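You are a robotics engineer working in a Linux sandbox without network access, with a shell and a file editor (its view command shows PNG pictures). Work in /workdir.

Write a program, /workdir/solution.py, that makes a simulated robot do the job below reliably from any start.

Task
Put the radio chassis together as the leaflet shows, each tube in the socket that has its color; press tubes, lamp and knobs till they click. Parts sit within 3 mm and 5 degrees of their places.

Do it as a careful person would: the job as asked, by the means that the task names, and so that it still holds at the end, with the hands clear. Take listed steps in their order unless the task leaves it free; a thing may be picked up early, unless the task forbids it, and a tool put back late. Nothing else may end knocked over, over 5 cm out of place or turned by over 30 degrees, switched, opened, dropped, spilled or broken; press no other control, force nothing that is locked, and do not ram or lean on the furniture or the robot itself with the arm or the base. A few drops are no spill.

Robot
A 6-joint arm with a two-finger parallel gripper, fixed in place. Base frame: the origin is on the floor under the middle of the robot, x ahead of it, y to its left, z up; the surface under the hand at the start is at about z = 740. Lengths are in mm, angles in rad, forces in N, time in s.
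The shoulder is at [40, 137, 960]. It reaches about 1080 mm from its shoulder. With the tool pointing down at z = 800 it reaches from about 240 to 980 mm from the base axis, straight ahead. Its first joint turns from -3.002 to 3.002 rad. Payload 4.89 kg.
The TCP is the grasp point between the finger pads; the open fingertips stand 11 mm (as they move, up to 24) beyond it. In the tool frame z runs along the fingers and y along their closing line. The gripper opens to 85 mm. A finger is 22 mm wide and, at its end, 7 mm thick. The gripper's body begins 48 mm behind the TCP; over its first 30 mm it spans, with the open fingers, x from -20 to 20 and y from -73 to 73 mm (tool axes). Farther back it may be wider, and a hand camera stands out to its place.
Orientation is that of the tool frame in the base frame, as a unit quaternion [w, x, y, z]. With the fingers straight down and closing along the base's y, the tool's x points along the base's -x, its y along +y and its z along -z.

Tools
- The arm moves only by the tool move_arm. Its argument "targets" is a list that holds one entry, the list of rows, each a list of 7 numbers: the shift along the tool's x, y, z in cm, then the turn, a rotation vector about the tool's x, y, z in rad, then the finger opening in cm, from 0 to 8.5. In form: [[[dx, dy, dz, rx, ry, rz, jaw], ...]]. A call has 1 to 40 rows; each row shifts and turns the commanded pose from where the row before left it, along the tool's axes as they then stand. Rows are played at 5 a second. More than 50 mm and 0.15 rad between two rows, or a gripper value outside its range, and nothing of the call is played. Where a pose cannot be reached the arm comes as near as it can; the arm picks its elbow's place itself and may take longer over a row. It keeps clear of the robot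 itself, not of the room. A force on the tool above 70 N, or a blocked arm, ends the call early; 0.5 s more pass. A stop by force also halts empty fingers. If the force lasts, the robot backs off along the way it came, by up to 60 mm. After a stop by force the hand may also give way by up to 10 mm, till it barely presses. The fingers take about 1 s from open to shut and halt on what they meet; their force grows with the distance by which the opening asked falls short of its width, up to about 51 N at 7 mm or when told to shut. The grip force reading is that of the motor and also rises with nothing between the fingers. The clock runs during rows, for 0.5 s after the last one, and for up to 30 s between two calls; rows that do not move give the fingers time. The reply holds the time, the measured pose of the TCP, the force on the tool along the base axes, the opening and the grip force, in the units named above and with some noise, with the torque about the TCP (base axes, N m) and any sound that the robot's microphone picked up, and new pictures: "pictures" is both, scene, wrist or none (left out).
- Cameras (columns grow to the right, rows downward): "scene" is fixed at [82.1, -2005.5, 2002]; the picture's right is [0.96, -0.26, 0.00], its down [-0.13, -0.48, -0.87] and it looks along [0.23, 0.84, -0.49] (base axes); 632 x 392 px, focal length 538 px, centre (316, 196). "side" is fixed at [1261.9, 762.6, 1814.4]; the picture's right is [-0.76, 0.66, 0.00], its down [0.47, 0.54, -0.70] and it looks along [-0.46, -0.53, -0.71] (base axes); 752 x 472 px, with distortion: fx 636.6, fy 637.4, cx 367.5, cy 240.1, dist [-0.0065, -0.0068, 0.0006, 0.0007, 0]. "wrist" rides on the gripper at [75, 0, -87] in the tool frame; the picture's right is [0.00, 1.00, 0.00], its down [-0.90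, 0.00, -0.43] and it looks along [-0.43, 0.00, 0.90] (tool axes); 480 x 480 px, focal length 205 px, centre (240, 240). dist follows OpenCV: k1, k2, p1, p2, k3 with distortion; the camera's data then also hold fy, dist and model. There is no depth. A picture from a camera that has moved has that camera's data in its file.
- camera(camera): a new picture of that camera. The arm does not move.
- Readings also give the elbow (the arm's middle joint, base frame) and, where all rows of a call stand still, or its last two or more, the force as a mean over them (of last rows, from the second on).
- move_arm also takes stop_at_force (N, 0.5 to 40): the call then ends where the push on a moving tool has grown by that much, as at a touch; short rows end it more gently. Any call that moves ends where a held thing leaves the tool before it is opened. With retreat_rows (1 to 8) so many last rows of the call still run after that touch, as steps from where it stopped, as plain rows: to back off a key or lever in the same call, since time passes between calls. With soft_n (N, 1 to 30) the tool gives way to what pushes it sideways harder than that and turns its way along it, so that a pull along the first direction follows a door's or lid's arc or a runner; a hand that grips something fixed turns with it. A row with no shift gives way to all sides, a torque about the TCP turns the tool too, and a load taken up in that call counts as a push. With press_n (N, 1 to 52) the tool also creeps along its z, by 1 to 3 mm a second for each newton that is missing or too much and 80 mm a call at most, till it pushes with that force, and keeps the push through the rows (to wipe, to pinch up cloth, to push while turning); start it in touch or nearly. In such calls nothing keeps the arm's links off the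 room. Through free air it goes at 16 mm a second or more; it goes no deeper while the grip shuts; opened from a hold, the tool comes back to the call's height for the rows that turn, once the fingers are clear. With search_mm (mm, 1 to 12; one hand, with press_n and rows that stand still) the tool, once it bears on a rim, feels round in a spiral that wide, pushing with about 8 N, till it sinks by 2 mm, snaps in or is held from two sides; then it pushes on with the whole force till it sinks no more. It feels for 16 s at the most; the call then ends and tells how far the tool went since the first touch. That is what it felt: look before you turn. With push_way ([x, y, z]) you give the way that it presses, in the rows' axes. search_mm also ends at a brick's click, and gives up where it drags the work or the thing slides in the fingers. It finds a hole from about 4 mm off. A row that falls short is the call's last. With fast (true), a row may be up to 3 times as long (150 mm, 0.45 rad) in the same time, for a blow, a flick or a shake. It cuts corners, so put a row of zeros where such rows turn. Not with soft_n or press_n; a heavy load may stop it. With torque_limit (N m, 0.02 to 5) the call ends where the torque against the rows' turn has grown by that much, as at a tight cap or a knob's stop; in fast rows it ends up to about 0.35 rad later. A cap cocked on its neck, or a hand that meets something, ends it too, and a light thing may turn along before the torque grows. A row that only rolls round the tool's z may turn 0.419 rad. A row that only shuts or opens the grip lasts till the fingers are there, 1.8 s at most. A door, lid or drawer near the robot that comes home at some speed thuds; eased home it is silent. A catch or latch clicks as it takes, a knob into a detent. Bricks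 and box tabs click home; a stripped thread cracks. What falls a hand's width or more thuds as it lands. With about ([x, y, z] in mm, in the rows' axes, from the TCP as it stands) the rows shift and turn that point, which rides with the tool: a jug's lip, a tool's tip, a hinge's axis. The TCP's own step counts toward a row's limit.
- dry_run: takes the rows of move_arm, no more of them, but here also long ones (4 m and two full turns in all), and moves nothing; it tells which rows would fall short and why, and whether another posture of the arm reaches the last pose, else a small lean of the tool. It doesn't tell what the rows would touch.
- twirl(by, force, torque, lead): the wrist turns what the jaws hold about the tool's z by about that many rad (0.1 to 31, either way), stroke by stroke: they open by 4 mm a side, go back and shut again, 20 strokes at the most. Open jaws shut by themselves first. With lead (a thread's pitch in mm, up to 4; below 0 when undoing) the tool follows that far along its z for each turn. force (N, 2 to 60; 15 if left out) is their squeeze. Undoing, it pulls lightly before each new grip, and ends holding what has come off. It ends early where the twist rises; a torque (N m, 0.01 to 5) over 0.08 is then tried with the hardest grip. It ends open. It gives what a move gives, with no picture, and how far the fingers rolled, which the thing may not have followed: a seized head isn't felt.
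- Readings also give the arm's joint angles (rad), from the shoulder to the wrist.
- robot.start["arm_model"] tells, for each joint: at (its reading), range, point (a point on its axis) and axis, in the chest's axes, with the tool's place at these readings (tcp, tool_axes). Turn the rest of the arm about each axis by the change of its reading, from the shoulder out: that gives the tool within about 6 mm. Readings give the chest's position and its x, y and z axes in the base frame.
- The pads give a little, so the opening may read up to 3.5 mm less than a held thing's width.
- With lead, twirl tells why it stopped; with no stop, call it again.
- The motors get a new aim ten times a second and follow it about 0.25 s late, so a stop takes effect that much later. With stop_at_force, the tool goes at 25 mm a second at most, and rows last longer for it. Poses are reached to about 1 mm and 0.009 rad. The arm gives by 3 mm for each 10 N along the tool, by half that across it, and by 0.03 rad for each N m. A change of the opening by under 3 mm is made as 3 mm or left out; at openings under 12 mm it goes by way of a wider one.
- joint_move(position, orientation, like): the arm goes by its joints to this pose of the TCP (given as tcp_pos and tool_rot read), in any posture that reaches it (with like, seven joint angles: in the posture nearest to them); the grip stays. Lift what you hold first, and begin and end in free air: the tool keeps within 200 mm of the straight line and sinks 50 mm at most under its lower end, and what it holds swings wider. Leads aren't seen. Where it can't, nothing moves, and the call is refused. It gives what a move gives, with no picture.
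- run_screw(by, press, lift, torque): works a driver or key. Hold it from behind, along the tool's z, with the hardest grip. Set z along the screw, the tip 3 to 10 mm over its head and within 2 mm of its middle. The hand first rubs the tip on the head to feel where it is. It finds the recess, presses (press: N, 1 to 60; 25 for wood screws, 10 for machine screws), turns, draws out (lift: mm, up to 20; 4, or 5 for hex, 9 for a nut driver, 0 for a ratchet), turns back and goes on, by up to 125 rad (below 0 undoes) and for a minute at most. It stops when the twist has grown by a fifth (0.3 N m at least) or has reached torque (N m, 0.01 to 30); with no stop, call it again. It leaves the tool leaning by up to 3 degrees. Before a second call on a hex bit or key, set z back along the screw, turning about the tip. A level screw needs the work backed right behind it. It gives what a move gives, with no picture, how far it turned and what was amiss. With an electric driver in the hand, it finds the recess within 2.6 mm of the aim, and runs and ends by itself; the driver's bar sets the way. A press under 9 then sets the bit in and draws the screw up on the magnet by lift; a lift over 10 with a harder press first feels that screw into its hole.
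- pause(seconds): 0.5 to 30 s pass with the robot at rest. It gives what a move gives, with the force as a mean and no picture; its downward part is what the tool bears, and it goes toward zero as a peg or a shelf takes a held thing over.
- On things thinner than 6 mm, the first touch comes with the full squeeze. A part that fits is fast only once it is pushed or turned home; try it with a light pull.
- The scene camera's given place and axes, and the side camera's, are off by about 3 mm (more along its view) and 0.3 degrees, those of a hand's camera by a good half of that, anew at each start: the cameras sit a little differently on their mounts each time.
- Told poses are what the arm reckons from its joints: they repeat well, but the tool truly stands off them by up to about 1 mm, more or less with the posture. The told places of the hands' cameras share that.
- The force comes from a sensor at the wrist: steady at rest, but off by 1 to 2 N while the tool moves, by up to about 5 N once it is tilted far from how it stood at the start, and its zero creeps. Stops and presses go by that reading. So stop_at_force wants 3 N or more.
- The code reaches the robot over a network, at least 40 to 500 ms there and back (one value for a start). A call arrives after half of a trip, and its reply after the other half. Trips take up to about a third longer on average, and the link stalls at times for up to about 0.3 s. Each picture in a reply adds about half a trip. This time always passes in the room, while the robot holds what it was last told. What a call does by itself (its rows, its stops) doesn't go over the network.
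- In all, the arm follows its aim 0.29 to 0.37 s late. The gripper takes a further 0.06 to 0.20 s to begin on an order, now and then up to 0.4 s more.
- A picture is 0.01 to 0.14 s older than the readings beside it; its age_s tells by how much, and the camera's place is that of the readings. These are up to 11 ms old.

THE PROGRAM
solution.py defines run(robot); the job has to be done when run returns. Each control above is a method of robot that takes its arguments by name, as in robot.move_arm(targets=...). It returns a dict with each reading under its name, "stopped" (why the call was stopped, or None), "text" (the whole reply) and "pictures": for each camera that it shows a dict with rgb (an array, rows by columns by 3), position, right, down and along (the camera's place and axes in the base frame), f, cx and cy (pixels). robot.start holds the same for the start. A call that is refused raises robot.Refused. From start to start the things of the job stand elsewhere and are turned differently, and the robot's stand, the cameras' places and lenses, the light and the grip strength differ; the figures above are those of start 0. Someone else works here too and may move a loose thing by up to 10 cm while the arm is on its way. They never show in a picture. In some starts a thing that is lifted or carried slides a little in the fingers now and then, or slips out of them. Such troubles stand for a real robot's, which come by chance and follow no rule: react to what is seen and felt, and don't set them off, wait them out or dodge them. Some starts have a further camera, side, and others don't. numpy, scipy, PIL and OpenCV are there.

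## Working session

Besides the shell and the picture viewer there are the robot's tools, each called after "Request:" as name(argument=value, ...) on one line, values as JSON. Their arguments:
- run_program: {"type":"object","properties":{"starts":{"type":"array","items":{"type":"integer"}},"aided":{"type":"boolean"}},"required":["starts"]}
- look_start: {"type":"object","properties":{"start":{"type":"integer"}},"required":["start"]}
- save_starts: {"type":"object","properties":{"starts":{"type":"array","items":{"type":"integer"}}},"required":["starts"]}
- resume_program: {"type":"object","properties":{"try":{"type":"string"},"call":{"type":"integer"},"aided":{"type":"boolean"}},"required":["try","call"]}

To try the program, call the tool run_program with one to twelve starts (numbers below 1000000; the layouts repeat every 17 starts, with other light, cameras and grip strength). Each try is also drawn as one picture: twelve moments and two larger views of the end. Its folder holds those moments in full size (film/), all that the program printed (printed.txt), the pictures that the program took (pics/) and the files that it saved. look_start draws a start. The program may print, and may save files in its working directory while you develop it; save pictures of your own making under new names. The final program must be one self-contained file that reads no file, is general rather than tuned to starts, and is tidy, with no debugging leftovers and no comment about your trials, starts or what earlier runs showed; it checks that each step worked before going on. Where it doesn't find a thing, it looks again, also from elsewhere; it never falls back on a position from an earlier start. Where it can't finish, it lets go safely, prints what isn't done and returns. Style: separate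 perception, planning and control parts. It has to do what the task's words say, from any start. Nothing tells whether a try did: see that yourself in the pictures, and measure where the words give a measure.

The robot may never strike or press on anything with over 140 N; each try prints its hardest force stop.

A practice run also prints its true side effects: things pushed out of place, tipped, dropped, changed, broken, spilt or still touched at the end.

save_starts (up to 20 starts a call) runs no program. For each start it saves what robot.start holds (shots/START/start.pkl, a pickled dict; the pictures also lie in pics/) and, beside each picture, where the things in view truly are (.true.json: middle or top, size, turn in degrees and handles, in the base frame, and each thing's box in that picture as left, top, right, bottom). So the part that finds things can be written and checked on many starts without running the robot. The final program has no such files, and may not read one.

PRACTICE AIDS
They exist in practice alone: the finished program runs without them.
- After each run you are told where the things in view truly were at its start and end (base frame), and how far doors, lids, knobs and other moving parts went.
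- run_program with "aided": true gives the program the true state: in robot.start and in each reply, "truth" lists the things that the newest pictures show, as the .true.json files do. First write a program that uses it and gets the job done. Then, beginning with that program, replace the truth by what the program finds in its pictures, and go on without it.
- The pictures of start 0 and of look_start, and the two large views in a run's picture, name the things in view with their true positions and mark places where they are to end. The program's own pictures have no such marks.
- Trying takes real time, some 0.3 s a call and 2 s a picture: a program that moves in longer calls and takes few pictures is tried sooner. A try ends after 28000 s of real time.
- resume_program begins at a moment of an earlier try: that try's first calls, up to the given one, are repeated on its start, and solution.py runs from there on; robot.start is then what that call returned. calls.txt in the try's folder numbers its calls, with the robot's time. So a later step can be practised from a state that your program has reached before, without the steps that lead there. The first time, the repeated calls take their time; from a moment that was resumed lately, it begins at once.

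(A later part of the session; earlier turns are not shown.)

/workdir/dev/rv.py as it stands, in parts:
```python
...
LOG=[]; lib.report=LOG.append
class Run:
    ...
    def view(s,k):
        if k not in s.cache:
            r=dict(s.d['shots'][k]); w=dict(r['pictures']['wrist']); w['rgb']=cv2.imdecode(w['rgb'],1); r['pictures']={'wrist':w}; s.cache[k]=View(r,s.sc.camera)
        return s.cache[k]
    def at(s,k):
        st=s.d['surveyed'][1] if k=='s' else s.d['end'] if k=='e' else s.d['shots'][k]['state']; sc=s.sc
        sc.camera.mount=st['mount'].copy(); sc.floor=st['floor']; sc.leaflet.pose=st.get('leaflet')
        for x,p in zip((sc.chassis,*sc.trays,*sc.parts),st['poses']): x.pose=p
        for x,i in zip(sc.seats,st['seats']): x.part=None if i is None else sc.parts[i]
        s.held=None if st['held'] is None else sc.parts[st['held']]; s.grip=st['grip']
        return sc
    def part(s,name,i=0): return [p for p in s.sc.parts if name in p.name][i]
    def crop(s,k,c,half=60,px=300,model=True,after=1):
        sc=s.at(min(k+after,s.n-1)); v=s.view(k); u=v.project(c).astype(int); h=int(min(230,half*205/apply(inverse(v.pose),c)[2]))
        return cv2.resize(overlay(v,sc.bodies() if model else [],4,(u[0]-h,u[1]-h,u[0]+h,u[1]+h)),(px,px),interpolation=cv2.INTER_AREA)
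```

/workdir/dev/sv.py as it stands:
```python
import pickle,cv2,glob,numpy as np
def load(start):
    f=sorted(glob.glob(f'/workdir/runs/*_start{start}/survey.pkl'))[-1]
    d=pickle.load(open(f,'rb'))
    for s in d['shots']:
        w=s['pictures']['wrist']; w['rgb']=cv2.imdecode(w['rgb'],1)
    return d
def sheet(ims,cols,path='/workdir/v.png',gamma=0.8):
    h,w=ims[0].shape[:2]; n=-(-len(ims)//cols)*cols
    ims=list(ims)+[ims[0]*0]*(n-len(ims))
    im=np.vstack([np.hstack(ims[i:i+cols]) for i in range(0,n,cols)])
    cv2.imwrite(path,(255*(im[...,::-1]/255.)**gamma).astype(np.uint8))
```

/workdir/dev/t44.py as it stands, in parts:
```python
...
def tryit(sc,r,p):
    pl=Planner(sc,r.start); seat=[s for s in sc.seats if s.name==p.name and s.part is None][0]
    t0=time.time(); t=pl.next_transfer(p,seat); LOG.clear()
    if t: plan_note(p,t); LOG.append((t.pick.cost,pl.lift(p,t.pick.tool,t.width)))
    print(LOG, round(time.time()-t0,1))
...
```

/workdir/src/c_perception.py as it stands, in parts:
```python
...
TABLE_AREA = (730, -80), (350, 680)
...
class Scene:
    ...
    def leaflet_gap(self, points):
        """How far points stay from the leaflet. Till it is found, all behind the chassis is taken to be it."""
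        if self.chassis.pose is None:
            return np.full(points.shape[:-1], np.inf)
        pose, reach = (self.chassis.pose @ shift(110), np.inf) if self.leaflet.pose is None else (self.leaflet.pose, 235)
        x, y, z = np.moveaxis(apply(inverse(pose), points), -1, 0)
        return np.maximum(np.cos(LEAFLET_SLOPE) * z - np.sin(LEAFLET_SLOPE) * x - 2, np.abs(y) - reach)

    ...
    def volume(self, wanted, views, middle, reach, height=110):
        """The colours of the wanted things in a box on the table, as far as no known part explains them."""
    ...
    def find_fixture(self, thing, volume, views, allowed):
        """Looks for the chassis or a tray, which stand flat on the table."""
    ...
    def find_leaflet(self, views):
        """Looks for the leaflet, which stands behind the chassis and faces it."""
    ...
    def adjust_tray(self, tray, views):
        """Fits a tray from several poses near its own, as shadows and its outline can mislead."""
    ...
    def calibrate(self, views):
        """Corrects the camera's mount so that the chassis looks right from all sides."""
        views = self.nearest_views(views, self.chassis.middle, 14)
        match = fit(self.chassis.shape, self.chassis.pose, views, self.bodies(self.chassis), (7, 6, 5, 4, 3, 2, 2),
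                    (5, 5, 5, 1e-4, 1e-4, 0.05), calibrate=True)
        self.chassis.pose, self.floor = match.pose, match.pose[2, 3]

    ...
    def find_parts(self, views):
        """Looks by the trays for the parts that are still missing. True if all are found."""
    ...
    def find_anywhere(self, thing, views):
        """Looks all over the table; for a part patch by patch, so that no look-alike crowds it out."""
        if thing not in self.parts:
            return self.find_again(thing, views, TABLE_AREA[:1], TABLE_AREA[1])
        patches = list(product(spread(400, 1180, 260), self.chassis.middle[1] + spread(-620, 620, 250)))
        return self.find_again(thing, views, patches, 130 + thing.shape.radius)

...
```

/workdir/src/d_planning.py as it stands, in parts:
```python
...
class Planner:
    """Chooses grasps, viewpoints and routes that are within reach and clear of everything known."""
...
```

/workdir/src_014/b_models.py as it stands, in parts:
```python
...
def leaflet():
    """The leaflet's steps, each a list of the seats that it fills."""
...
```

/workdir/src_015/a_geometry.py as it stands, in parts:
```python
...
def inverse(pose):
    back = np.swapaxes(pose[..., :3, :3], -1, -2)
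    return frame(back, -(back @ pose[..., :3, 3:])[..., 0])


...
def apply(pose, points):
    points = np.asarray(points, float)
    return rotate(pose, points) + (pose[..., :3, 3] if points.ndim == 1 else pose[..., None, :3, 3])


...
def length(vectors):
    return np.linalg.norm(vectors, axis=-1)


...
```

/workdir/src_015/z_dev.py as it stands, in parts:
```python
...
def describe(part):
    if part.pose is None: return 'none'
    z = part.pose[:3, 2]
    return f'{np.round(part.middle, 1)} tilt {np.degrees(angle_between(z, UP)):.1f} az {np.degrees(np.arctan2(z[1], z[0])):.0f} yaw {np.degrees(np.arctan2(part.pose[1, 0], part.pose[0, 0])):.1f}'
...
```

```bash
cd /workdir; cat src/e_control.py src/z_dev.py
```

```text
# ======================================================================================
# Control
# ======================================================================================

ATTEMPTS = 8
ON_RIM = 3.5


class Trouble(Exception):
    """A step didn't work."""


class Arm:
    """Turns poses into the robot's calls, and keeps track of the pose that the robot is told to hold."""

    def __init__(self, robot):
        self.robot, self.reply = robot, robot.start
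        self.aim, self.opening, self.clicks = self.pose, FULL_OPENING, 0

    @property
    def pose(self):
        return read_pose(self.reply)

    @property
    def force(self):
        return np.array(self.reply.get('mean force', self.reply['contact_force']))

    @property
    def width(self):
        return self.reply['gripper_width']

    def follow(self, poses, rest=2, **options):
        """Moves through the poses and rests for some rows. False if the robot stopped short."""
        poses = np.array([self.aim, *poses, *[poses[-1]] * rest])
        steps = inverse(poses[:-1]) @ poses[1:]
        rows = np.c_[steps[:, :3, 3] / 10, rotation_vector(steps), np.full(len(steps), self.opening / 10)]
        for chunk in np.array_split(rows, -(-len(rows) // 40)):
            self.reply = self.robot.move_arm(targets=[chunk.tolist()], **options)
            self.clicks += 'snap' in self.reply['text']
            trace(self, poses[-1], options)  # dev
            if self.reply['stopped'] or 'out of reach' in self.reply['text']:
                self.aim = self.pose
                return False
        self.aim = poses[-1]
        return True

    def slide(self, goal, step=10.0, **options):
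        """Moves straight to a pose near by, in rows of this length."""
        offset, twist = goal[:3, 3] - self.aim[:3, 3], rotation_vector(goal @ inverse(self.aim))
        t = np.linspace(0, 1, 2 + int(max(length(offset) / step, length(twist) / 0.06)))[1:, None]
        return self.follow(moved(turn(t * twist) @ frame(self.aim[:3, :3]), self.aim[:3, 3] + t * offset), **options)

    def settle(self, share=0.5):
        """Brings the reckoned aim nearer to the measured pose; for use at rest in free air."""
        pose = self.pose
        self.aim = moved(turned(self.aim, share * rotation_vector(pose @ inverse(self.aim)), self.aim[:3, 3]),
                         share * (pose[:3, 3] - self.aim[:3, 3]))

    def set_fingers(self, opening):
        self.opening = min(opening, FULL_OPENING)
        self.follow([self.aim])

    def feel_for_hole(self, force):
        """Lets the robot feel round for the hole under a part that bears on its rim."""
        self.follow([self.aim], press_n=force, search_mm=4, push_way=(-self.aim[2, :3]).tolist())
        self.aim = self.pose

    def press_till_click(self, free_force, limit, lowest):
        """Pushes down ever harder, till a click is heard, the force is at its limit or the tool at its lowest."""
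        clicks = self.clicks
        for force in (*np.arange(14, limit, 7), limit):
            missing = force - (self.force - free_force)[2]
            if self.clicks > clicks or self.pose[2, 3] < lowest:
                break
            if missing > 1 and not self.slide(moved(self.aim, -max(0.33 * missing, 1.2) * UP), 1.5):
                break

    def unload(self, free_force):
        """Eases off till the tool barely presses."""
        for _ in range(3):
            push = (self.force - free_force)[2]
            if push > 4:
                self.slide(moved(self.aim, max(0.33 * (push - 1), 1.2) * UP), 4)


class Assembly:
    """Does the job: looks round, then fills the leaflet's seats in turn and checks each."""

    def __init__(self, robot):
        self.arm = Arm(robot)
        self.scene = Scene(robot.start)
        self.planner = Planner(self.scene, robot.start)
        self.held = self.grip = self.taken_from = None
        self.silent = []

    # ---- Moving and looking

    def go(self, goal, **options):
        """Moves to a pose, over everything that is known."""
        route = self.planner.route(self.arm.aim, goal, self.arm.width, self.held, self.grip)
        if route is None:
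            raise Trouble('there is no free way')
        if not self.arm.follow(route, rest=3, **options):
            raise Trouble('the arm stopped on its way')
        self.arm.settle()

    def view_from(self, pose):
        self.go(pose, pictures='wrist')
        return self.last_view()

    def last_view(self):
        view = View(self.arm.reply, self.scene.camera)
        if self.held:
            self.held.pose = view.tool @ inverse(self.grip)
        keep(self, view)  # dev
        return view

    def look_from(self, poses):
        """Pictures from those of the poses that there is a free way to."""
        views = []
        for pose in poses:
            if pose is not None and self.planner.route(self.arm.aim, pose, self.arm.width, self.held, self.grip) is not None:
                views.append(self.view_from(pose))
        if not views:
            raise Trouble('there is no free place to look from')
        return views

    def look_round(self, point, headings, slants, distance):
        """Pictures of a point from several sides; the headings count from the robot's line of sight."""
        bearing = np.arctan2(*(point - self.planner.kinematics.base)[1::-1])
        roll = self.planner.kinematics.solve(self.arm.aim)[0][3]
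        return self.look_from([self.planner.viewpoint(point, bearing + heading, slant, distance)
                               for heading, slant in zip(sorted(headings, reverse=roll < 0), cycle(slants))])

    def survey(self):
        """Finds the chassis, the trays and the parts."""
        scene, views = self.scene, []
        for height, spacing in ((270, 220), (205, 150)):
            views += self.look_from(self.planner.overview(height, spacing))
            scene.camera.learn_light(views)
            if scene.find_anywhere(scene.chassis, views):
                break
        else:
            raise Trouble('the chassis is not to be seen')
        views += self.look_round(scene.chassis.middle, (-2.4, -1.5, -0.8, 0, 0.8, 1.5, 2.4), (0.3, 0.9), 250)
        scene.calibrate(views)
        scene.find_leaflet(views)
        volume = scene.volume(scene.trays, views, *TABLE_AREA, 40)
        trays = [tray for tray in scene.trays if scene.find_fixture(tray, volume, views, scene.clear_of_fixtures)]
        for tray in trays:
            views += self.look_round(tray.middle + 20 * UP, (-2.6, -1.7, -0.85, 0, 0.85, 1.7, 2.6), (0.35, 0.6), 275)
            scene.adjust_tray(tray, views)
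        if not scene.find_parts(views):
            views += self.look_from(self.planner.overview(205, 150))
            scene.find_parts(views)
        for tray in trays:
            scene.adjust_tray(tray, views)

    def search(self, thing):
        """Looks for a thing round the place where it was last, and then all over the table. Returns the pictures."""
        scene, views = self.scene, []
        if thing in scene.parts:
            thing.lose()
        place = thing.lost_at if thing.pose is None else thing.middle
        if place is not None:
            place, reach = np.array([*place[:2], scene.floor + 25]), 135 + thing.shape.radius
            views = self.look_round(place, (-2.2, -1.1, 0, 1.1, 2.2), (0.35, 0.55), 230 + thing.shape.radius / 2)
            displaced = scene.drop_doubted(scene.things(thing, scene.chassis, *scene.trays), views)
            found = scene.find_again(thing, views, [place], reach)
            for part in displaced:
                scene.find_again(part, views, [part.lost_at], 100 + part.shape.radius)
            if found:
                return views
        views += self.look_round(scene.chassis.middle, (-2.6, -1.6, -0.5, 0.5, 1.6, 2.6), (0.1, 0.45), 260)
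        views += self.look_from(self.planner.overview(225, 150))
        if not scene.find_anywhere(thing, views):
            raise Trouble(f'the {thing.name} is not to be seen')
        return views

    def inspect(self, part):
        """Takes a fresh look at a part and its neighbours, and finds what has moved. Returns the pictures."""
        scene = self.scene
        views = [] if part.pose is None else self.look_round(part.middle, (-0.7, 0.7), (0.45,), 200)
        if not (views and scene.track(part, views, 2.5)):
            earlier = scene.nearest_views(self.search(part), part.middle, 5)
            views = self.look_round(part.middle, (-0.7, 0.7), (0.3,), 200)
            if scene.doubted([part], views) or not scene.track(part, earlier + views):
                part.lose()
                raise Trouble('it cannot be made out')
        for thing in scene.doubted(scene.things(part, *scene.seated_parts()), views):
            self.search(thing)
        return views

    def find_dot(self, can, views):
        """Settles which end of a can has the dot, looking at its ends if need be."""
        for sign in (1, -1):
            if self.scene.turn_dot_up(can, views):
                return
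            heading = np.arctan2(*(-sign * can.pose[1::-1, 2]))
            views = self.look_from([self.planner.viewpoint(can.middle, heading, 0.7, 200)])
        if not self.scene.turn_dot_up(can, views):
            raise Trouble('its dot is not to be seen')

    # ---- Handling

    def take(self, part, transfer, views):
        """Grips a part and lifts it."""
        arm, scene, planned = self.arm, self.scene, part.pose
        arm.set_fingers(transfer.pick.opening)
        view = self.view_from(backed_off(transfer.pick.tool))
        if scene.doubted([part], [view]):
            raise Trouble('it is no longer where it was')
        scene.track(part, views + [view])
        tool = part.spun_like(part.pose, planned) @ inverse(planned) @ transfer.pick.tool
        if length((tool - transfer.pick.tool)[:3, 3]) > 3:
            raise Trouble('it has shifted')
        if not arm.slide(tool, 2.5, stop_at_force=6):
            if length((arm.pose - tool)[:3, 3]) > 2.5:
                part.shunned.append(tool)
                arm.slide(backed_off(tool))
                raise Trouble('the fingers met something')
            arm.slide(backed_off(arm.aim, 1.2))
        grip = inverse(part.pose) @ tool @ shift(*(apply(inverse(tool), arm.pose[:3, 3]) * (1, 0, 1)))
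        arm.set_fingers(0)
        if not -4.5 < arm.width - transfer.width < 2.5:
            part.shunned.append(tool)
            arm.set_fingers(max(transfer.pick.opening, arm.width + 6))
            arm.slide(backed_off(tool))
            raise Trouble('the fingers did not meet it rightly')
        self.held, self.grip, part.failures = part, grip, -1
        self.taken_from = replace(transfer, place=transfer.pick, target=part.pose, seat=None)
        if not arm.slide(moved(arm.aim, self.planner.lift(part, tool, transfer.width)), 7, rest=0):
            raise Trouble('the lift was stopped')

    def still_holds(self):
        return self.arm.width > max(self.taken_from.width - 7, 1)

    def line_up(self, transfer):
        """Holds the part over its target, by pictures of both. Returns the stance at the target."""
        scene, part, seat, stance = self.scene, self.held, transfer.seat, transfer.place
        for _ in range(5):
            view = self.view_from(moved(stance.tool, ((seat.depth if seat else 0) + HOVER) * UP))
            if not self.still_holds():
                raise Trouble('it slipped out of the fingers')
            grip = scene.track_held(part, self.grip, view, self.taken_from.pick.tool)
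            if grip is None:
                raise Trouble('it cannot be made out in the fingers')
            self.grip, part.pose = grip, view.tool @ inverse(grip)
            if seat and not scene.track_chassis(view):
                self.search(scene.chassis)
            target = scene.seat_pose(seat) if seat else transfer.target
            previous, stance = stance.tool, self.planner.corrected(stance, part, grip, transfer.width, target, seat)
            if stance.tool is None:
                raise Trouble('it has slid too far in the fingers')
            if length((stance.tool - previous)[:3, 3]) < 2.5 and length(rotation_vector(inverse(previous) @ stance.tool)) < 0.04:
                return stance
        raise Trouble('it keeps shifting in the fingers')

    def insert(self, tool, seat):
        """Lowers the held part into its seat, and presses it as hard as the grip bears. True if it went in."""
        arm = self.arm

        def height():
            return arm.pose[2, 3] - tool[2, 3]

        arm.slide(moved(tool, (seat.depth + HOVER) * UP))
        free_force, clicks = arm.force, arm.clicks
        arm.slide(moved(tool, -10 * UP), 1.5, stop_at_force=5)
        report(f'  TOUCH {seat.name} {arm.pose[:3, 3] - tool[:3, 3]}')  # dev
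        if height() > ON_RIM and arm.clicks == clicks and self.still_holds() and not any(seat.nudges):
            arm.feel_for_hole(10)
            report(f'  FELT {seat.name} {arm.pose[:3, 3] - tool[:3, 3]}')  # dev
        inside = height() < np.clip(seat.depth - 3, ON_RIM, 6.5)
        if seat.clicks and inside and arm.clicks == clicks and self.still_holds():
            arm.press_till_click(free_force, 0.45 * arm.reply['gripper_force'], arm.pose[2, 3] - 4)
        report(f'  PRESSED {seat.name} {arm.pose[:3, 3] - tool[:3, 3]} clicks {arm.clicks - clicks} F {arm.force - free_force}')  # dev
        arm.unload(free_force)
        return inside or arm.clicks > clicks

    def press_home(self, part):
        """Presses on a part that stands in its seat with the shut fingertips. True if it clicks."""
        arm, stance, clicks = self.arm, self.planner.pressing(part), self.arm.clicks
        if stance.tool is None:
            raise Trouble('there is no room to press it')
        self.go(self.planner.raised(arm.aim, stance.tool[2, 3] + HOVER))
        arm.set_fingers(0)
        self.go(moved(stance.tool, 8 * UP))
        free_force = arm.force
        arm.slide(moved(stance.tool, -5 * UP), 1.5, stop_at_force=5)
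        arm.press_till_click(free_force, 52, stance.tool[2, 3] - 7)
        report(f'  TIP {part.name} {arm.pose[:3, 3] - stance.tool[:3, 3]} F {arm.force - free_force}')  # dev
        arm.slide(moved(stance.tool, 25 * UP), 5)
        arm.settle(1.0)
        return arm.clicks > clicks

    def let_go(self, opening):
        """Opens the fingers, draws them back and takes a picture."""
        arm, part = self.arm, self.held
        part.pose, self.held = arm.pose @ inverse(self.grip), None
        arm.set_fingers(max(opening, 14))
        arm.slide(backed_off(arm.aim), 8, pictures='wrist')
        arm.settle(1.0)

    def put_down(self, stance):
        """Lowers the held part till it rests, and lets go."""
        self.arm.slide(moved(stance.tool, -11 * UP), 1.3, stop_at_force=4)
        report(f'  DOWN {self.arm.pose[:3, 3] - stance.tool[:3, 3]}')  # dev
        self.let_go(stance.opening)

    def put_in(self, transfer):
        """Puts the held part into its seat, checks that it sits there, and sees that it has clicked."""
        arm, scene, part, seat = self.arm, self.scene, self.held, transfer.seat
        clicks = arm.clicks
        for nudge in seat.nudges:
            stance = self.line_up(transfer)
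            if self.insert(moved(stance.tool, nudge * scene.chassis.pose[:3, 1]), seat):
                break
            transfer = replace(transfer, place=stance)
            arm.slide(moved(arm.aim, (stance.tool[2, 3] + seat.depth + HOVER - arm.aim[2, 3]) * UP), 4)
        else:
            raise Trouble('it does not go in')
        self.let_go(stance.opening)
        part.pose = part.spun_like(scene.seat_pose(seat), part.pose)
        if not (scene.track(part, [self.last_view()]) and scene.is_seated(part, seat)):
            self.inspect(part)
            if not scene.is_seated(part, seat):
                raise Trouble('it does not sit in its place')
        self.secure(part, seat, arm.clicks > clicks)

    def secure(self, part, seat, clicked):
        """Presses a part that stands in its seat home if need be, and counts the seat as filled."""
        scene = self.scene
        report(f'  SEATED {part.name} {change(part, scene.seat_pose(seat), part.pose, scene.chassis.pose)}')  # dev
        part.pose = part.spun_like(scene.seat_pose(seat), part.pose)
        if seat.clicks and not clicked and not self.press_home(part) and seat not in self.silent:
            self.silent.append(seat)
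            raise Trouble('it does not click')
        seat.part = part

    def fill(self, seat):
        """Brings a part to a seat, by way of the table if it has to be taken anew."""
        scene = self.scene
        parts = [part for part in scene.loose_parts() if part.name == seat.name]
        part = min(parts, key=lambda part: part.failures - (0 if part.pose is None else 0.5 * part.pose[2, 2]))
        part.failures += 1
        for _ in range(5):
            views = self.inspect(part)
            if part.name == 'coil can':
                self.find_dot(part, views)
            if scene.is_seated(part, seat):
                return self.secure(part, seat, False)
            transfer = self.planner.next_transfer(part, seat)
            taken, transfer = (part, transfer) if transfer or part.failures < 2 else self.planner.clearing(part) or (part, None)
            if transfer is None:
                raise Trouble('there is no way to take it')
            plan_note(taken, transfer)  # dev
            self.take(taken, transfer, views)
            if transfer.seat:
                return self.put_in(transfer)
            self.put_down(self.line_up(transfer))
        raise Trouble('it cannot be brought into a fitting pose')

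    def recover(self):
        """After trouble: puts down what is held, lifts the hand, and looks for what has slipped out of it."""
        arm, part = self.arm, self.held
        if part and self.still_holds():
            for transfer in (self.planner.way_to_table(part, self.grip, self.taken_from.width), self.taken_from):
                if transfer and self.held and self.still_holds():
                    with suppress(Trouble):
                        self.go(moved(transfer.place.tool, 25 * UP))
                        self.put_down(transfer.place)
        if self.held and self.still_holds():
            self.put_down(Stance(0, moved(arm.aim, -200 * UP), arm.width + 10))
        if self.held:
            part.pose, self.held = arm.pose @ inverse(self.grip), None
            part.lose()
        arm.slide(self.planner.raised(arm.aim, self.scene.floor + 170), 5, stop_at_force=10)
        if part and part.pose is None:
            arm.set_fingers(FULL_OPENING)
            self.search(part)

    # ---- The job

    def next_seat(self):
        """The farthest empty seat of the first unfinished step. One that gave trouble twice waits for the others."""
        for seats in self.scene.steps:
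            empty = [seat for seat in seats if seat.part is None]
            empty = [seat for seat in empty if not skip(seat)]  # dev
            if empty:
                return min(empty, key=lambda seat: (seat.failures // 2, -seat.place[0]))
        return None

    def check_result(self):
        """Looks at the chassis with the hand clear, and frees the seats whose parts don't sit in them."""
        views = self.look_round(self.scene.chassis.middle, (-1.4, 0, 1.4), (0.35,), 290)
        self.scene.drop_doubted(self.scene.seated_parts(), views)

    def work(self):
        self.survey()
        dump(self)  # dev
        while (seat := self.next_seat()) and seat.failures < ATTEMPTS:
            try:
                self.fill(seat)
                if self.next_seat() is None:
                    self.check_result()
            except Trouble as trouble:
                print(f'{seat.name}: {trouble}')
                report(f'TROUBLE {seat.name}: {trouble}')  # dev
                with suppress(Trouble):
                    self.recover()
            seat.failures += 1


def run(robot):
    assembly = Assembly(robot)
    try:
        assembly.work()
    except (Trouble, robot.Refused) as trouble:
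        print('The job is given up:', trouble)
        with suppress(Trouble, robot.Refused):
            assembly.recover()
    missing = [seat.name for seat in assembly.scene.seats if seat.part is None]
    print('Not done: ' + ', '.join(missing) if missing else 'The radio is put together.')


import pickle, time, resource
LOGFILE = None
ONLY = None
SHOTS = []
def report(text):
    if LOGFILE: print(text, file=LOGFILE, flush=True)
def describe(part):
    if part.pose is None: return 'none'
    z = part.pose[:3, 2]
    return f'{np.round(part.middle, 1)} tilt {np.degrees(angle_between(z, UP)):.1f} az {np.degrees(np.arctan2(z[1], z[0])):.0f} yaw {np.degrees(np.arctan2(part.pose[1, 0], part.pose[0, 0])):.1f}'
def change(part, a, b, axes=np.eye(4)):
    R = axes[:3, :3]; b = part.spun_like(b, a)
    return f'foot {np.round((b[:3, 3] - a[:3, 3]) @ R, 1)} deg {np.round(np.degrees(rotation_vector(b @ inverse(a)) @ R), 1)}'
CALLS = [0]
def trace(arm, goal, options):
    CALLS[0] += 1; r = arm.reply
    extra = [l for l in r['text'].split('\n') if l.split(':')[0] not in ('t', 'tcp_pos', 'tool_rot', 'contact_force', 'moment', 'gripper_width', 'gripper_force', 'joint angles', 'elbow', 'chest position', 'chest axes', "joints allow a turn about the tool's z of", 'mean force') and 'picture' not in l]
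    report(f"    #{CALLS[0]} t{r['t']:.0f} {np.round(r['tcp_pos'], 1)} e{np.round(arm.pose[:3, 3] - goal[:3, 3], 1)} r{length(rotation_vector(inverse(goal) @ arm.pose)):.3f} F{arm.force} w{arm.width} g{r['gripper_force']} {' '.join(options)} {' '.join(extra)[:200]}")
def state(job):
    s = job.scene
    return dict(mount=s.camera.mount.copy(), floor=s.floor, leaflet=s.leaflet.pose, poses=[x.pose for x in (s.chassis, *s.trays, *s.parts)], seats=[s.parts.index(x.part) if x.part else None for x in s.seats], held=s.parts.index(job.held) if job.held else None, grip=job.grip)
def keep(job, view):
    r = dict(job.arm.reply); w = dict(r['pictures']['wrist']); w['rgb'] = cv2.imencode('.png', w['rgb'])[1]; r['pictures'] = {'wrist': w}
    r['state'] = state(job); r['call'] = CALLS[0]; SHOTS.append(r); report(f'    view {len(SHOTS) - 1}')
def dump(job):
    report(f'SURVEYED {len(SHOTS)} views, mount {(inverse(job.scene.camera.told) @ job.scene.camera.mount)[:3, 3]} floor {job.scene.floor:.1f}')
    job.surveyed = len(SHOTS), state(job)
DROPS = 0
def skip(seat): return (ONLY is not None and not any(n in seat.name for n in ONLY)) or (DROPS and seat.failures >= 4)
plain_line_up, DROPPED = Assembly.line_up, []
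def line_up_with_drop(job, transfer):
    if DROPS and transfer.seat and job.held not in DROPPED:
        DROPPED.append(job.held); arm = job.arm; rng = np.random.default_rng(int(arm.reply['t'] * 100))
        route = job.planner.route(arm.aim, moved(transfer.place.tool, (transfer.seat.depth + HOVER) * UP), arm.width, job.held, job.grip)
        if route is not None and rng.random() < DROPS:
            k = max(2, int(len(route) * rng.uniform(0.25, 1)))
            if k > 30: arm.follow(route[:k - 30 + 1], rest=0); route, k = route[k - 30 + 1:], 29
            poses = np.array([arm.aim, *route[:k + 2]]); steps = inverse(poses[:-1]) @ poses[1:]
            rows = np.c_[steps[:, :3, 3] / 10, rotation_vector(steps), np.where(np.arange(len(steps)) >= k - 2, min(8.5, arm.width / 10 + 0.8), 0)]
            arm.reply = arm.robot.move_arm(targets=[rows.tolist()]); trace(arm, poses[-1], {}); arm.aim = arm.pose
            report(f'DROP {job.held.name} at {k}/{len(route)} chassis frame {apply(inverse(job.scene.chassis.pose), arm.pose[:3, 3]).round()}')
            arm.slide(job.planner.raised(arm.aim, job.scene.floor + 170), 5); arm.set_fingers(0)
            raise Trouble('practice drop')
    return plain_line_up(job, transfer)
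Assembly.line_up = line_up_with_drop
def plan_note(part, t):
    lean = lambda s: np.degrees(np.arccos(np.clip(-s.tool[2, 2], -1, 1)))
    report(f"PLAN {part.name} {describe(part)} lean {lean(t.pick):.0f}>{lean(t.place):.0f} {'seat' if t.seat else 'stage'} cost {t.cost:.1f} open {t.pick.opening:.0f} w {t.width:.0f}")
def run(robot):
    global LOGFILE
    LOGFILE = open('log.txt', 'w'); job = Assembly(robot); t = time.process_time()
    try:
        job.work()
        print('not done:', [seat.name for seat in job.scene.seats if seat.part is None])
    finally:
        st = dict(robot.start); st.pop('truth', None); st['pictures'] = {'wrist': {k: v for k, v in st['pictures']['wrist'].items() if k != 'rgb'}}
        pickle.dump(dict(shots=SHOTS, start=st, surveyed=getattr(job, 'surveyed', None), end=state(job)), open('views.pkl', 'wb'))
        print(f"calls {CALLS[0]} views {len(SHOTS)} t {job.arm.reply['t']:.0f} cpu {time.process_time() - t:.0f} mem {resource.getrusage(resource.RUSAGE_SELF).ru_maxrss // 1024}")
np.set_printoptions(suppress=True, linewidth=170, precision=2)
```

```bash
cd /workdir; cat dev/t22.py; echo -----; cat dev/t44.py; echo -----; cat dev/rv.py; echo ----; cat dev/lg.py; echo ----; cat dev/ed.py; echo; ls runs | tail -40
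```

```text
"""replays the survey of recorded runs"""
from rv import *
import resource
for name in sys.argv[1:]:
    t=time.time(); r=Run(name); sc=r.sc; st=r.d['surveyed'][1]; n=28 if name=='102' else 30; V=[r.view(k) for k in range(n)]; LOG.clear()
    sc.find_fixture(sc.chassis,sc.volume([sc.chassis],V[:9],*TABLE_AREA),V[:9],lambda p:p[...,0]>0); sc.calibrate(V[:n-14])
    vol=sc.volume(sc.trays,V[:n-14],*TABLE_AREA,40)
    for tr in sc.trays: sc.find_fixture(tr,vol,V[:n-14],sc.clear_of_fixtures,10); sc.adjust_tray(tr,V)
    sc.find_parts(V)
    for tr in sc.trays: sc.adjust_tray(tr,V)
    print(name,'%.0fs'%(time.time()-t),resource.getrusage(0).ru_maxrss//1024,'floor %.1f'%sc.floor,[l.split('[')[0][8:] for l in LOG if 'found' in l and float(l.split('[')[0].replace('none','').split()[-1])<0.8],[l[2:] for l in LOG[:5] if 'adjust' not in l])
    print('  ',[(x.name,round(length(x.middle-apply(p,x.shape.middle)),1)) for x,p in zip((sc.chassis,*sc.trays,*sc.parts),st['poses']) if x.pose is not None and x.name not in('coil can','shield','small knob') and length(x.middle-apply(p,x.shape.middle))>1.5])
-----
from rv import *
def tryit(sc,r,p):
    pl=Planner(sc,r.start); seat=[s for s in sc.seats if s.name==p.name and s.part is None][0]
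    t0=time.time(); t=pl.next_transfer(p,seat); LOG.clear()
    if t: plan_note(p,t); LOG.append((t.pick.cost,pl.lift(p,t.pick.tool,t.width)))
    print(LOG, round(time.time()-t0,1))
if __name__=='__main__':
  for name,pn,i,ks,c in (('014_start306','capacitor',0,range(33,38),(844,-8,765)),('014_start310','coil can',None,range(38,43),(857,-164,765))):
    r=Run(name); sc=r.at('s'); sc.find_leaflet([r.view(k) for k in range(16)]); L=sc.leaflet.pose
    sc=r.at(ks[0]); sc.leaflet.pose=L; p=[p for p in sc.parts if p.pose is None][0]; LOG.clear(); t=time.time()
    V=[r.view(k) for k in ks]; print(sc.find_again(p,V,np.array(c,float),135+p.shape.radius),LOG,time.time()-t)
    vol=sc.volume([p],V,np.array(c,float),135+p.shape.radius,150); t=time.time()
    P=vol.tumbled(p,30,sc.before_leaflet); print(time.time()-t,[(round(length(apply(q,p.shape.middle)-p.middle)),round(np.degrees(angle_between(q[:3,2],p.pose[:3,2])))) for q in P[:8]])
    tryit(sc,r,p)
  for p in sc.parts: t=time.time(); print(p.name,len(makeshift_grasps(p)),len(p.pinches)*144,'%.1f'%(time.time()-t))
-----
"""helpers for recorded runs"""
from lib import *
import lib
LOG=[]; lib.report=LOG.append
class Run:
    def __init__(s,name):
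        s.dir=sorted(glob.glob(f'/workdir/runs/{name}' if '_' in str(name) else f'/workdir/runs/*_start{name}'))[-1]
        s.d=d=pickle.load(open(s.dir+'/views.pkl','rb')); s.start=d['start']; s.sc=Scene(s.start); s.cache={}; s.n=len(d['shots'])
        s.sc.camera.learn_light([s.view(k) for k in range(9)])
    def view(s,k):
        if k not in s.cache:
            r=dict(s.d['shots'][k]); w=dict(r['pictures']['wrist']); w['rgb']=cv2.imdecode(w['rgb'],1); r['pictures']={'wrist':w}; s.cache[k]=View(r,s.sc.camera)
        return s.cache[k]
    def at(s,k):
        st=s.d['surveyed'][1] if k=='s' else s.d['end'] if k=='e' else s.d['shots'][k]['state']; sc=s.sc
        sc.camera.mount=st['mount'].copy(); sc.floor=st['floor']; sc.leaflet.pose=st.get('leaflet')
        for x,p in zip((sc.chassis,*sc.trays,*sc.parts),st['poses']): x.pose=p
        for x,i in zip(sc.seats,st['seats']): x.part=None if i is None else sc.parts[i]
        s.held=None if st['held'] is None else sc.parts[st['held']]; s.grip=st['grip']
        return sc
    def part(s,name,i=0): return [p for p in s.sc.parts if name in p.name][i]
    def crop(s,k,c,half=60,px=300,model=True,after=1):
        sc=s.at(min(k+after,s.n-1)); v=s.view(k); u=v.project(c).astype(int); h=int(min(230,half*205/apply(inverse(v.pose),c)[2]))
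        return cv2.resize(overlay(v,sc.bodies() if model else [],4,(u[0]-h,u[1]-h,u[0]+h,u[1]+h)),(px,px),interpolation=cv2.INTER_AREA)
----
"""lg.py run-prefix: one line per part and start"""
import sys,glob,re
for d in sorted(glob.glob(f'/workdir/runs/{sys.argv[1]}*')):
    try: L=open(d+'/log.txt').read().split('\n')
    except FileNotFoundError: print(d,'no log'); continue
    out=[]; full=len(sys.argv)>2
    for l in L:
        t=l.strip()
        if t.startswith('SURVEYED'): out.append(re.sub(r'\s+',' ',t[9:])+'\n')
        elif t.startswith('TROUBLE'): out.append('!!'+t[8:]+'\n')
        elif t.startswith('PLAN'):
            m=re.search(r'PLAN (.*?) \[.*lean (\S+) (\S+)',t); a,b=map(int,m[2].split('>'))
            if full or b>20 or m[3]=='stage': out.append(f"{m[1].split()[0]}:{m[2]}{'S' if m[3]=='stage' else ''}")
        elif t.startswith('FELT'): out.append('felt-'+t.split()[1])
        elif t.startswith('found') and (' 0.00 ' in t or any('views' in o for o in out)): out.append('<'+' '.join(t.split('[')[0].split()[1:])+'>')
        elif t.startswith('SEATED'):
            v=[float(x) for x in re.findall(r'-?\d+\.\d*',t)]
            if max(map(abs,v[:3]))>2.2 or max(map(abs,v[3:]))>3.5: out.append('('+re.sub(r'\s+',' ',t[7:])+')')
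    s=int(d.split('start')[-1]); print(f'== {s} L{s%17} seated {sum("SEATED" in l for l in L)}',' '.join(out))
----
def sub(f,a,b,n=1):
    f={'A':'a_geometry','B':'b_models','C':'c_perception','D':'d_planning','E':'e_control','Z':'z_dev'}[f]; f=f'/workdir/src/{f}.py'
    s=open(f).read(); assert s.count(a)==n,(f,a,s.count(a)); open(f,'w').write(s.replace(a,b))
def between(f,a,b,new):
    f={'A':'a_geometry','B':'b_models','C':'c_perception','D':'d_planning','E':'e_control','Z':'z_dev'}[f]; f=f'/workdir/src/{f}.py'
    s=open(f).read(); assert s.count(a)==1,(a,s.count(a)); i=s.index(a); j=s.index(b,i) if b else len(s); open(f,'w').write(s[:i]+new+s[j:])

006_start20
007_start20
007_start5
008_start102
009_start103
009_start104
009_start106
009_start107
009_start108
009_start109
009_start110
009_start122
010_start111
010_start112
010_start113
010_start114
010_start115
010_start116
010_start117
010_start118
011_start102
012_start205
012_start207
012_start209
012_start212
012_start213
012_start218
013_start207
013_start209
013_start212
013_start213
014_start306
014_start308
014_start309
014_start310
015_start324
015_start329
015_start333
015_start337
016_start0
```

```bash
cd /workdir/dev; cat lib.py | head -60; cat > t22.py <<'EOF'
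"""replays the survey of recorded runs"""
from rv import *
import resource
for name in sys.argv[1:]:
    t=time.time(); r=Run(name); sc=r.sc; n,st=r.d['surveyed']; V=[r.view(k) for k in range(min(n,30))]; LOG.clear(); n=len(V)
    ok=sc.find_anywhere(sc.chassis,V[:9]); sc.calibrate(V[:n-14]); sc.find_leaflet(V[:n-14])
    vol=sc.volume(sc.trays,V[:n-14],*TABLE_AREA,40)
    for tr in sc.trays: sc.find_fixture(tr,vol,V[:n-14],sc.clear_of_fixtures); sc.adjust_tray(tr,V)
    allf=sc.find_parts(V)
    for tr in sc.trays: sc.adjust_tray(tr,V)
    print(name,n,ok,allf,sc.leaflet.pose is not None,'%.0fs'%(time.time()-t),resource.getrusage(0).ru_maxrss//1024,'floor %.1f'%sc.floor,[l.split('[')[0][8:] for l in LOG if 'found' in l and float(l.split('[')[0].replace('none','').split()[-1])<0.75])
    old=list(zip((sc.chassis,*sc.trays,*sc.parts),st['poses']))
    print('  ',[(x.name,round(d,1)) for x,_ in old if x.pose is not None and (d:=min(length(x.middle-apply(p,x.shape.middle)) for y,p in old if y.name==x.name and p is not None))>1.5],flush=True)
EOF
ls ../runs/*/views.pkl | wc -l; ls ../runs/*/views.pkl
(OMP_NUM_THREADS=1 python t22.py 012_start205 012_start218 013_start207 013_start209 013_start212 013_start213 > o0.txt 2>&1 &) ; OMP_NUM_THREADS=1 python t22.py 014_start306 014_start308 014_start309 014_start310 015_start324 015_start329 015_start333 015_start337 > o1.txt 2>&1; cat o0.txt o1.txt
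```

```text
import glob,sys,pickle,time
sys.path.insert(0,'/workdir/dev')
for f in sorted(glob.glob('/workdir/src/[a-z]_*.py')): exec(compile(open(f).read(),f,'exec'))
from sv import load,sheet
np.set_printoptions(suppress=True,linewidth=170,precision=2)
STARTS=[102,103,104,122]+list(range(106,119))
def views_of(s):
    d=load(s); st=dict(d['start']); 
    w=dict(d['shots'][0]['pictures']['wrist']); T=frame(np.transpose(st['arm_model']['tool_axes']),st['tcp_pos'])@frame([[0,-0.9025,-0.4307],[1,0,0],[0,-0.4307,0.9025]],[75,0,-87.4])
    w.update(right=T[:3,0],down=T[:3,1],along=T[:3,2],position=T[:3,3]); st['pictures']={'wrist':w}
    cam=Camera(st); return d,cam,[View(r,cam) for r in d['shots']]
def overlay(view,things,sc=3,crop=None,others=(),gain=1.4):
    im=cv2.resize(np.clip(view.rgb*float(gain),0,255).astype(np.uint8),None,fx=sc,fy=sc,interpolation=cv2.INTER_CUBIC)
    for i,(sh,T) in enumerate(things):
        P,_=visible_outline(sh,T,view,list(things[:i])+list(things[i+1:])+list(others))
        for u,v in (view.project(apply(T,P))+.5)*sc-.5: cv2.circle(im,(int(round(u)),int(round(v))),1 if sc>3 else 0,(0,255,255),-1)
    if crop is not None:
        im=cv2.copyMakeBorder(im,*[300*sc]*4,cv2.BORDER_CONSTANT); l,t,r,b=[int((c+300)*sc) for c in crop]; im=im[t:b,l:r]
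    return im
def closeups(views,things,c,n=4,half=55,px=260,others=()):
    vs=sorted([v for v in views if v.sees(c[None],[])[0] and v.frames(v.project(c),25)],key=lambda v:length(v.pose[:3,3]-c))[:n]; out=[]
    for v in vs:
        u=v.project(c); h=int(min(200,half*205/apply(inverse(v.pose),c)[2])); u=u.astype(int)
        out.append(cv2.resize(overlay(v,things,4,(u[0]-h,u[1]-h,u[0]+h,u[1]+h),others),(px,px),interpolation=cv2.INTER_AREA))
    return out+[np.zeros((px,px,3),np.uint8)]*(n-len(out))
16
../runs/011_start102/views.pkl
../runs/012_start205/views.pkl
../runs/012_start207/views.pkl
../runs/012_start212/views.pkl
../runs/013_start207/views.pkl
../runs/013_start209/views.pkl
../runs/013_start212/views.pkl
../runs/013_start213/views.pkl
../runs/014_start306/views.pkl
../runs/014_start308/views.pkl
../runs/014_start309/views.pkl
../runs/014_start310/views.pkl
../runs/015_start324/views.pkl
../runs/015_start329/views.pkl
../runs/015_start333/views.pkl
../runs/015_start337/views.pkl
012_start205 30 True True True 46s 707 floor 741.3 ['green tube 0.72 ', 'black tube 0.72 ', 'lamp 0.62 ', 'shield 0.70 ']
   []
Traceback (most recent call last):
  File "/workdir/dev/t22.py", line 5, in <module>
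    t=time.time(); r=Run(name); sc=r.sc; n,st=r.d['surveyed']; V=[r.view(k) for k in range(min(n,30))]; LOG.clear(); n=len(V)
                     ~~~^^^^^^
  File "/workdir/dev/rv.py", line 8, in __init__
    s.d=d=pickle.load(open(s.dir+'/views.pkl','rb')); s.start=d['start']; s.sc=Scene(s.start); s.cache={}; s.n=len(d['shots'])
                      ~~~~^^^^^^^^^^^^^^^^^^^^^^^^^
FileNotFoundError: [Errno 2] No such file or directory: '/workdir/runs/012_start218/views.pkl'
014_start306 30 True True True 46s 698 floor 740.9 ['green tube 0.67 ', 'black tube 0.74 ', 'lamp 0.69 ', 'shield 0.73 ', 'shield 0.64 ']
   []
014_start308 30 True True True 48s 844 floor 742.4 ['speaker 0.71 ', 'capacitor 0.72 ', 'red tube 0.59 ', 'green tube 0.56 ', 'gold tube 0.69 ', 'black tube 0.61 ', 'lamp 0.71 ', 'shield 0.59 ', 'shield 0.50 ']
   []
014_start309 30 True True True 53s 844 floor 740.9 ['black tube 0.74 ', 'lamp 0.55 none', 'shield 0.72 ', 'shield 0.72 ']
   []
014_start310 30 True True True 51s 844 floor 740.8 []
   []
015_start324 30 True True True 51s 934 floor 742.0 ['capacitor 0.69 ', 'red tube 0.71 ', 'green tube 0.64 ', 'black tube 0.67 ', 'lamp 0.63 ', 'shield 0.65 ', 'shield 0.64 ']
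   []
015_start329 30 True True True 56s 972 floor 741.0 ['capacitor 0.71 ', 'red tube 0.73 ', 'green tube 0.65 ', 'black tube 0.71 ', 'lamp 0.55 none', 'shield 0.63 ', 'shield 0.60 ']
   []
015_start333 30 True True True 51s 995 floor 741.3 ['red tube 0.74 ', 'green tube 0.65 ', 'black tube 0.71 ', 'shield 0.67 ', 'shield 0.66 ']
   []
015_start337 30 True True True 52s 995 floor 740.1 ['lamp 0.72 ']
   []
```

```bash
cd /workdir/dev; cat > t60.py <<'EOF'
from t44 import *
for name,k,pn in (('015_start324',190,'red tube'),('015_start337',161,'green tube')):
    r=Run(name); sc=r.at(k); p=r.part(pn); print(name,describe(p),'chassis',describe(sc.chassis),'leaflet',describe(sc.leaflet))
    print('leaflet gap',sc.leaflet_gap(p.middle),'in leaflet frame',apply(inverse(sc.leaflet.pose),p.middle),'chassis frame',apply(inverse(sc.chassis.pose),p.middle), 'dist',length((p.middle-Planner(sc,r.start).kinematics.base)))
    print([t for t in r.d['shots'][k]['truth'] if pn.split()[0] in str(t)])
    tryit(sc,r,p)
    ims=[r.crop(j,p.middle,150,400) for j in (k-2,k-1,k)]
    cv2.imwrite(f'/workdir/m{int(k==161)}.png',np.hstack(ims)[...,::-1])
cv2.imwrite('/workdir/v.png',np.vstack([cv2.imread('/workdir/m0.png'),cv2.imread('/workdir/m1.png')]))
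EOF
python t60.py
```

```text
015_start324 [1063.3  343.5  754.3] tilt 90.5 az 83 yaw -10.9 chassis [ 788.3 -166.7  787.5] tilt 0.0 az 160 yaw -5.3 leaflet [970.3 -51.1 798.7] tilt 0.0 az 145 yaw -1.9
leaflet gap 162.51739902471382 in leaflet frame [110.95 397.52  11.42] chassis frame [226.84 535.14  12.32] dist 1080.1787066888105
[{'name': 'red radio tube', 'centre': [1061.0, 345.0, 755.0], 'size': [29.0, 29.0, 78.0], 'yaw': -7.0, 'tilt': 88, 'foot_top_z': [733.0, 777.0]}]
[] 3.2Traceback (most recent call last):
  File "/workdir/dev/t60.py", line 7, in <module>
    ims=[r.crop(j,p.middle,150,400) for j in (k-2,k-1,k)]
         ~~~~~~^^^^^^^^^^^^^^^^^^^^
  File "/workdir/dev/rv.py", line 24, in crop
    return cv2.resize(overlay(v,sc.bodies() if model else [],4,(u[0]-h,u[1]-h,u[0]+h,u[1]+h)),(px,px),interpolation=cv2.INTER_AREA)
           ~~~~~~~~~~^^^^^^^^^^^^^^^^^^^^^^^^^^^^^^^^^^^^^^^^^^^^^^^^^^^^^^^^^^^^^^^^^^^^^^^^^^^^^^^^^^^^^^^^^^^^^^^^^^^^^^^^^^^^^^
cv2.error: OpenCV(4.12.0) /io/opencv/modules/imgproc/src/resize.cpp:4208: error: (-215:Assertion failed) !ssize.empty() in function 'resize'
```

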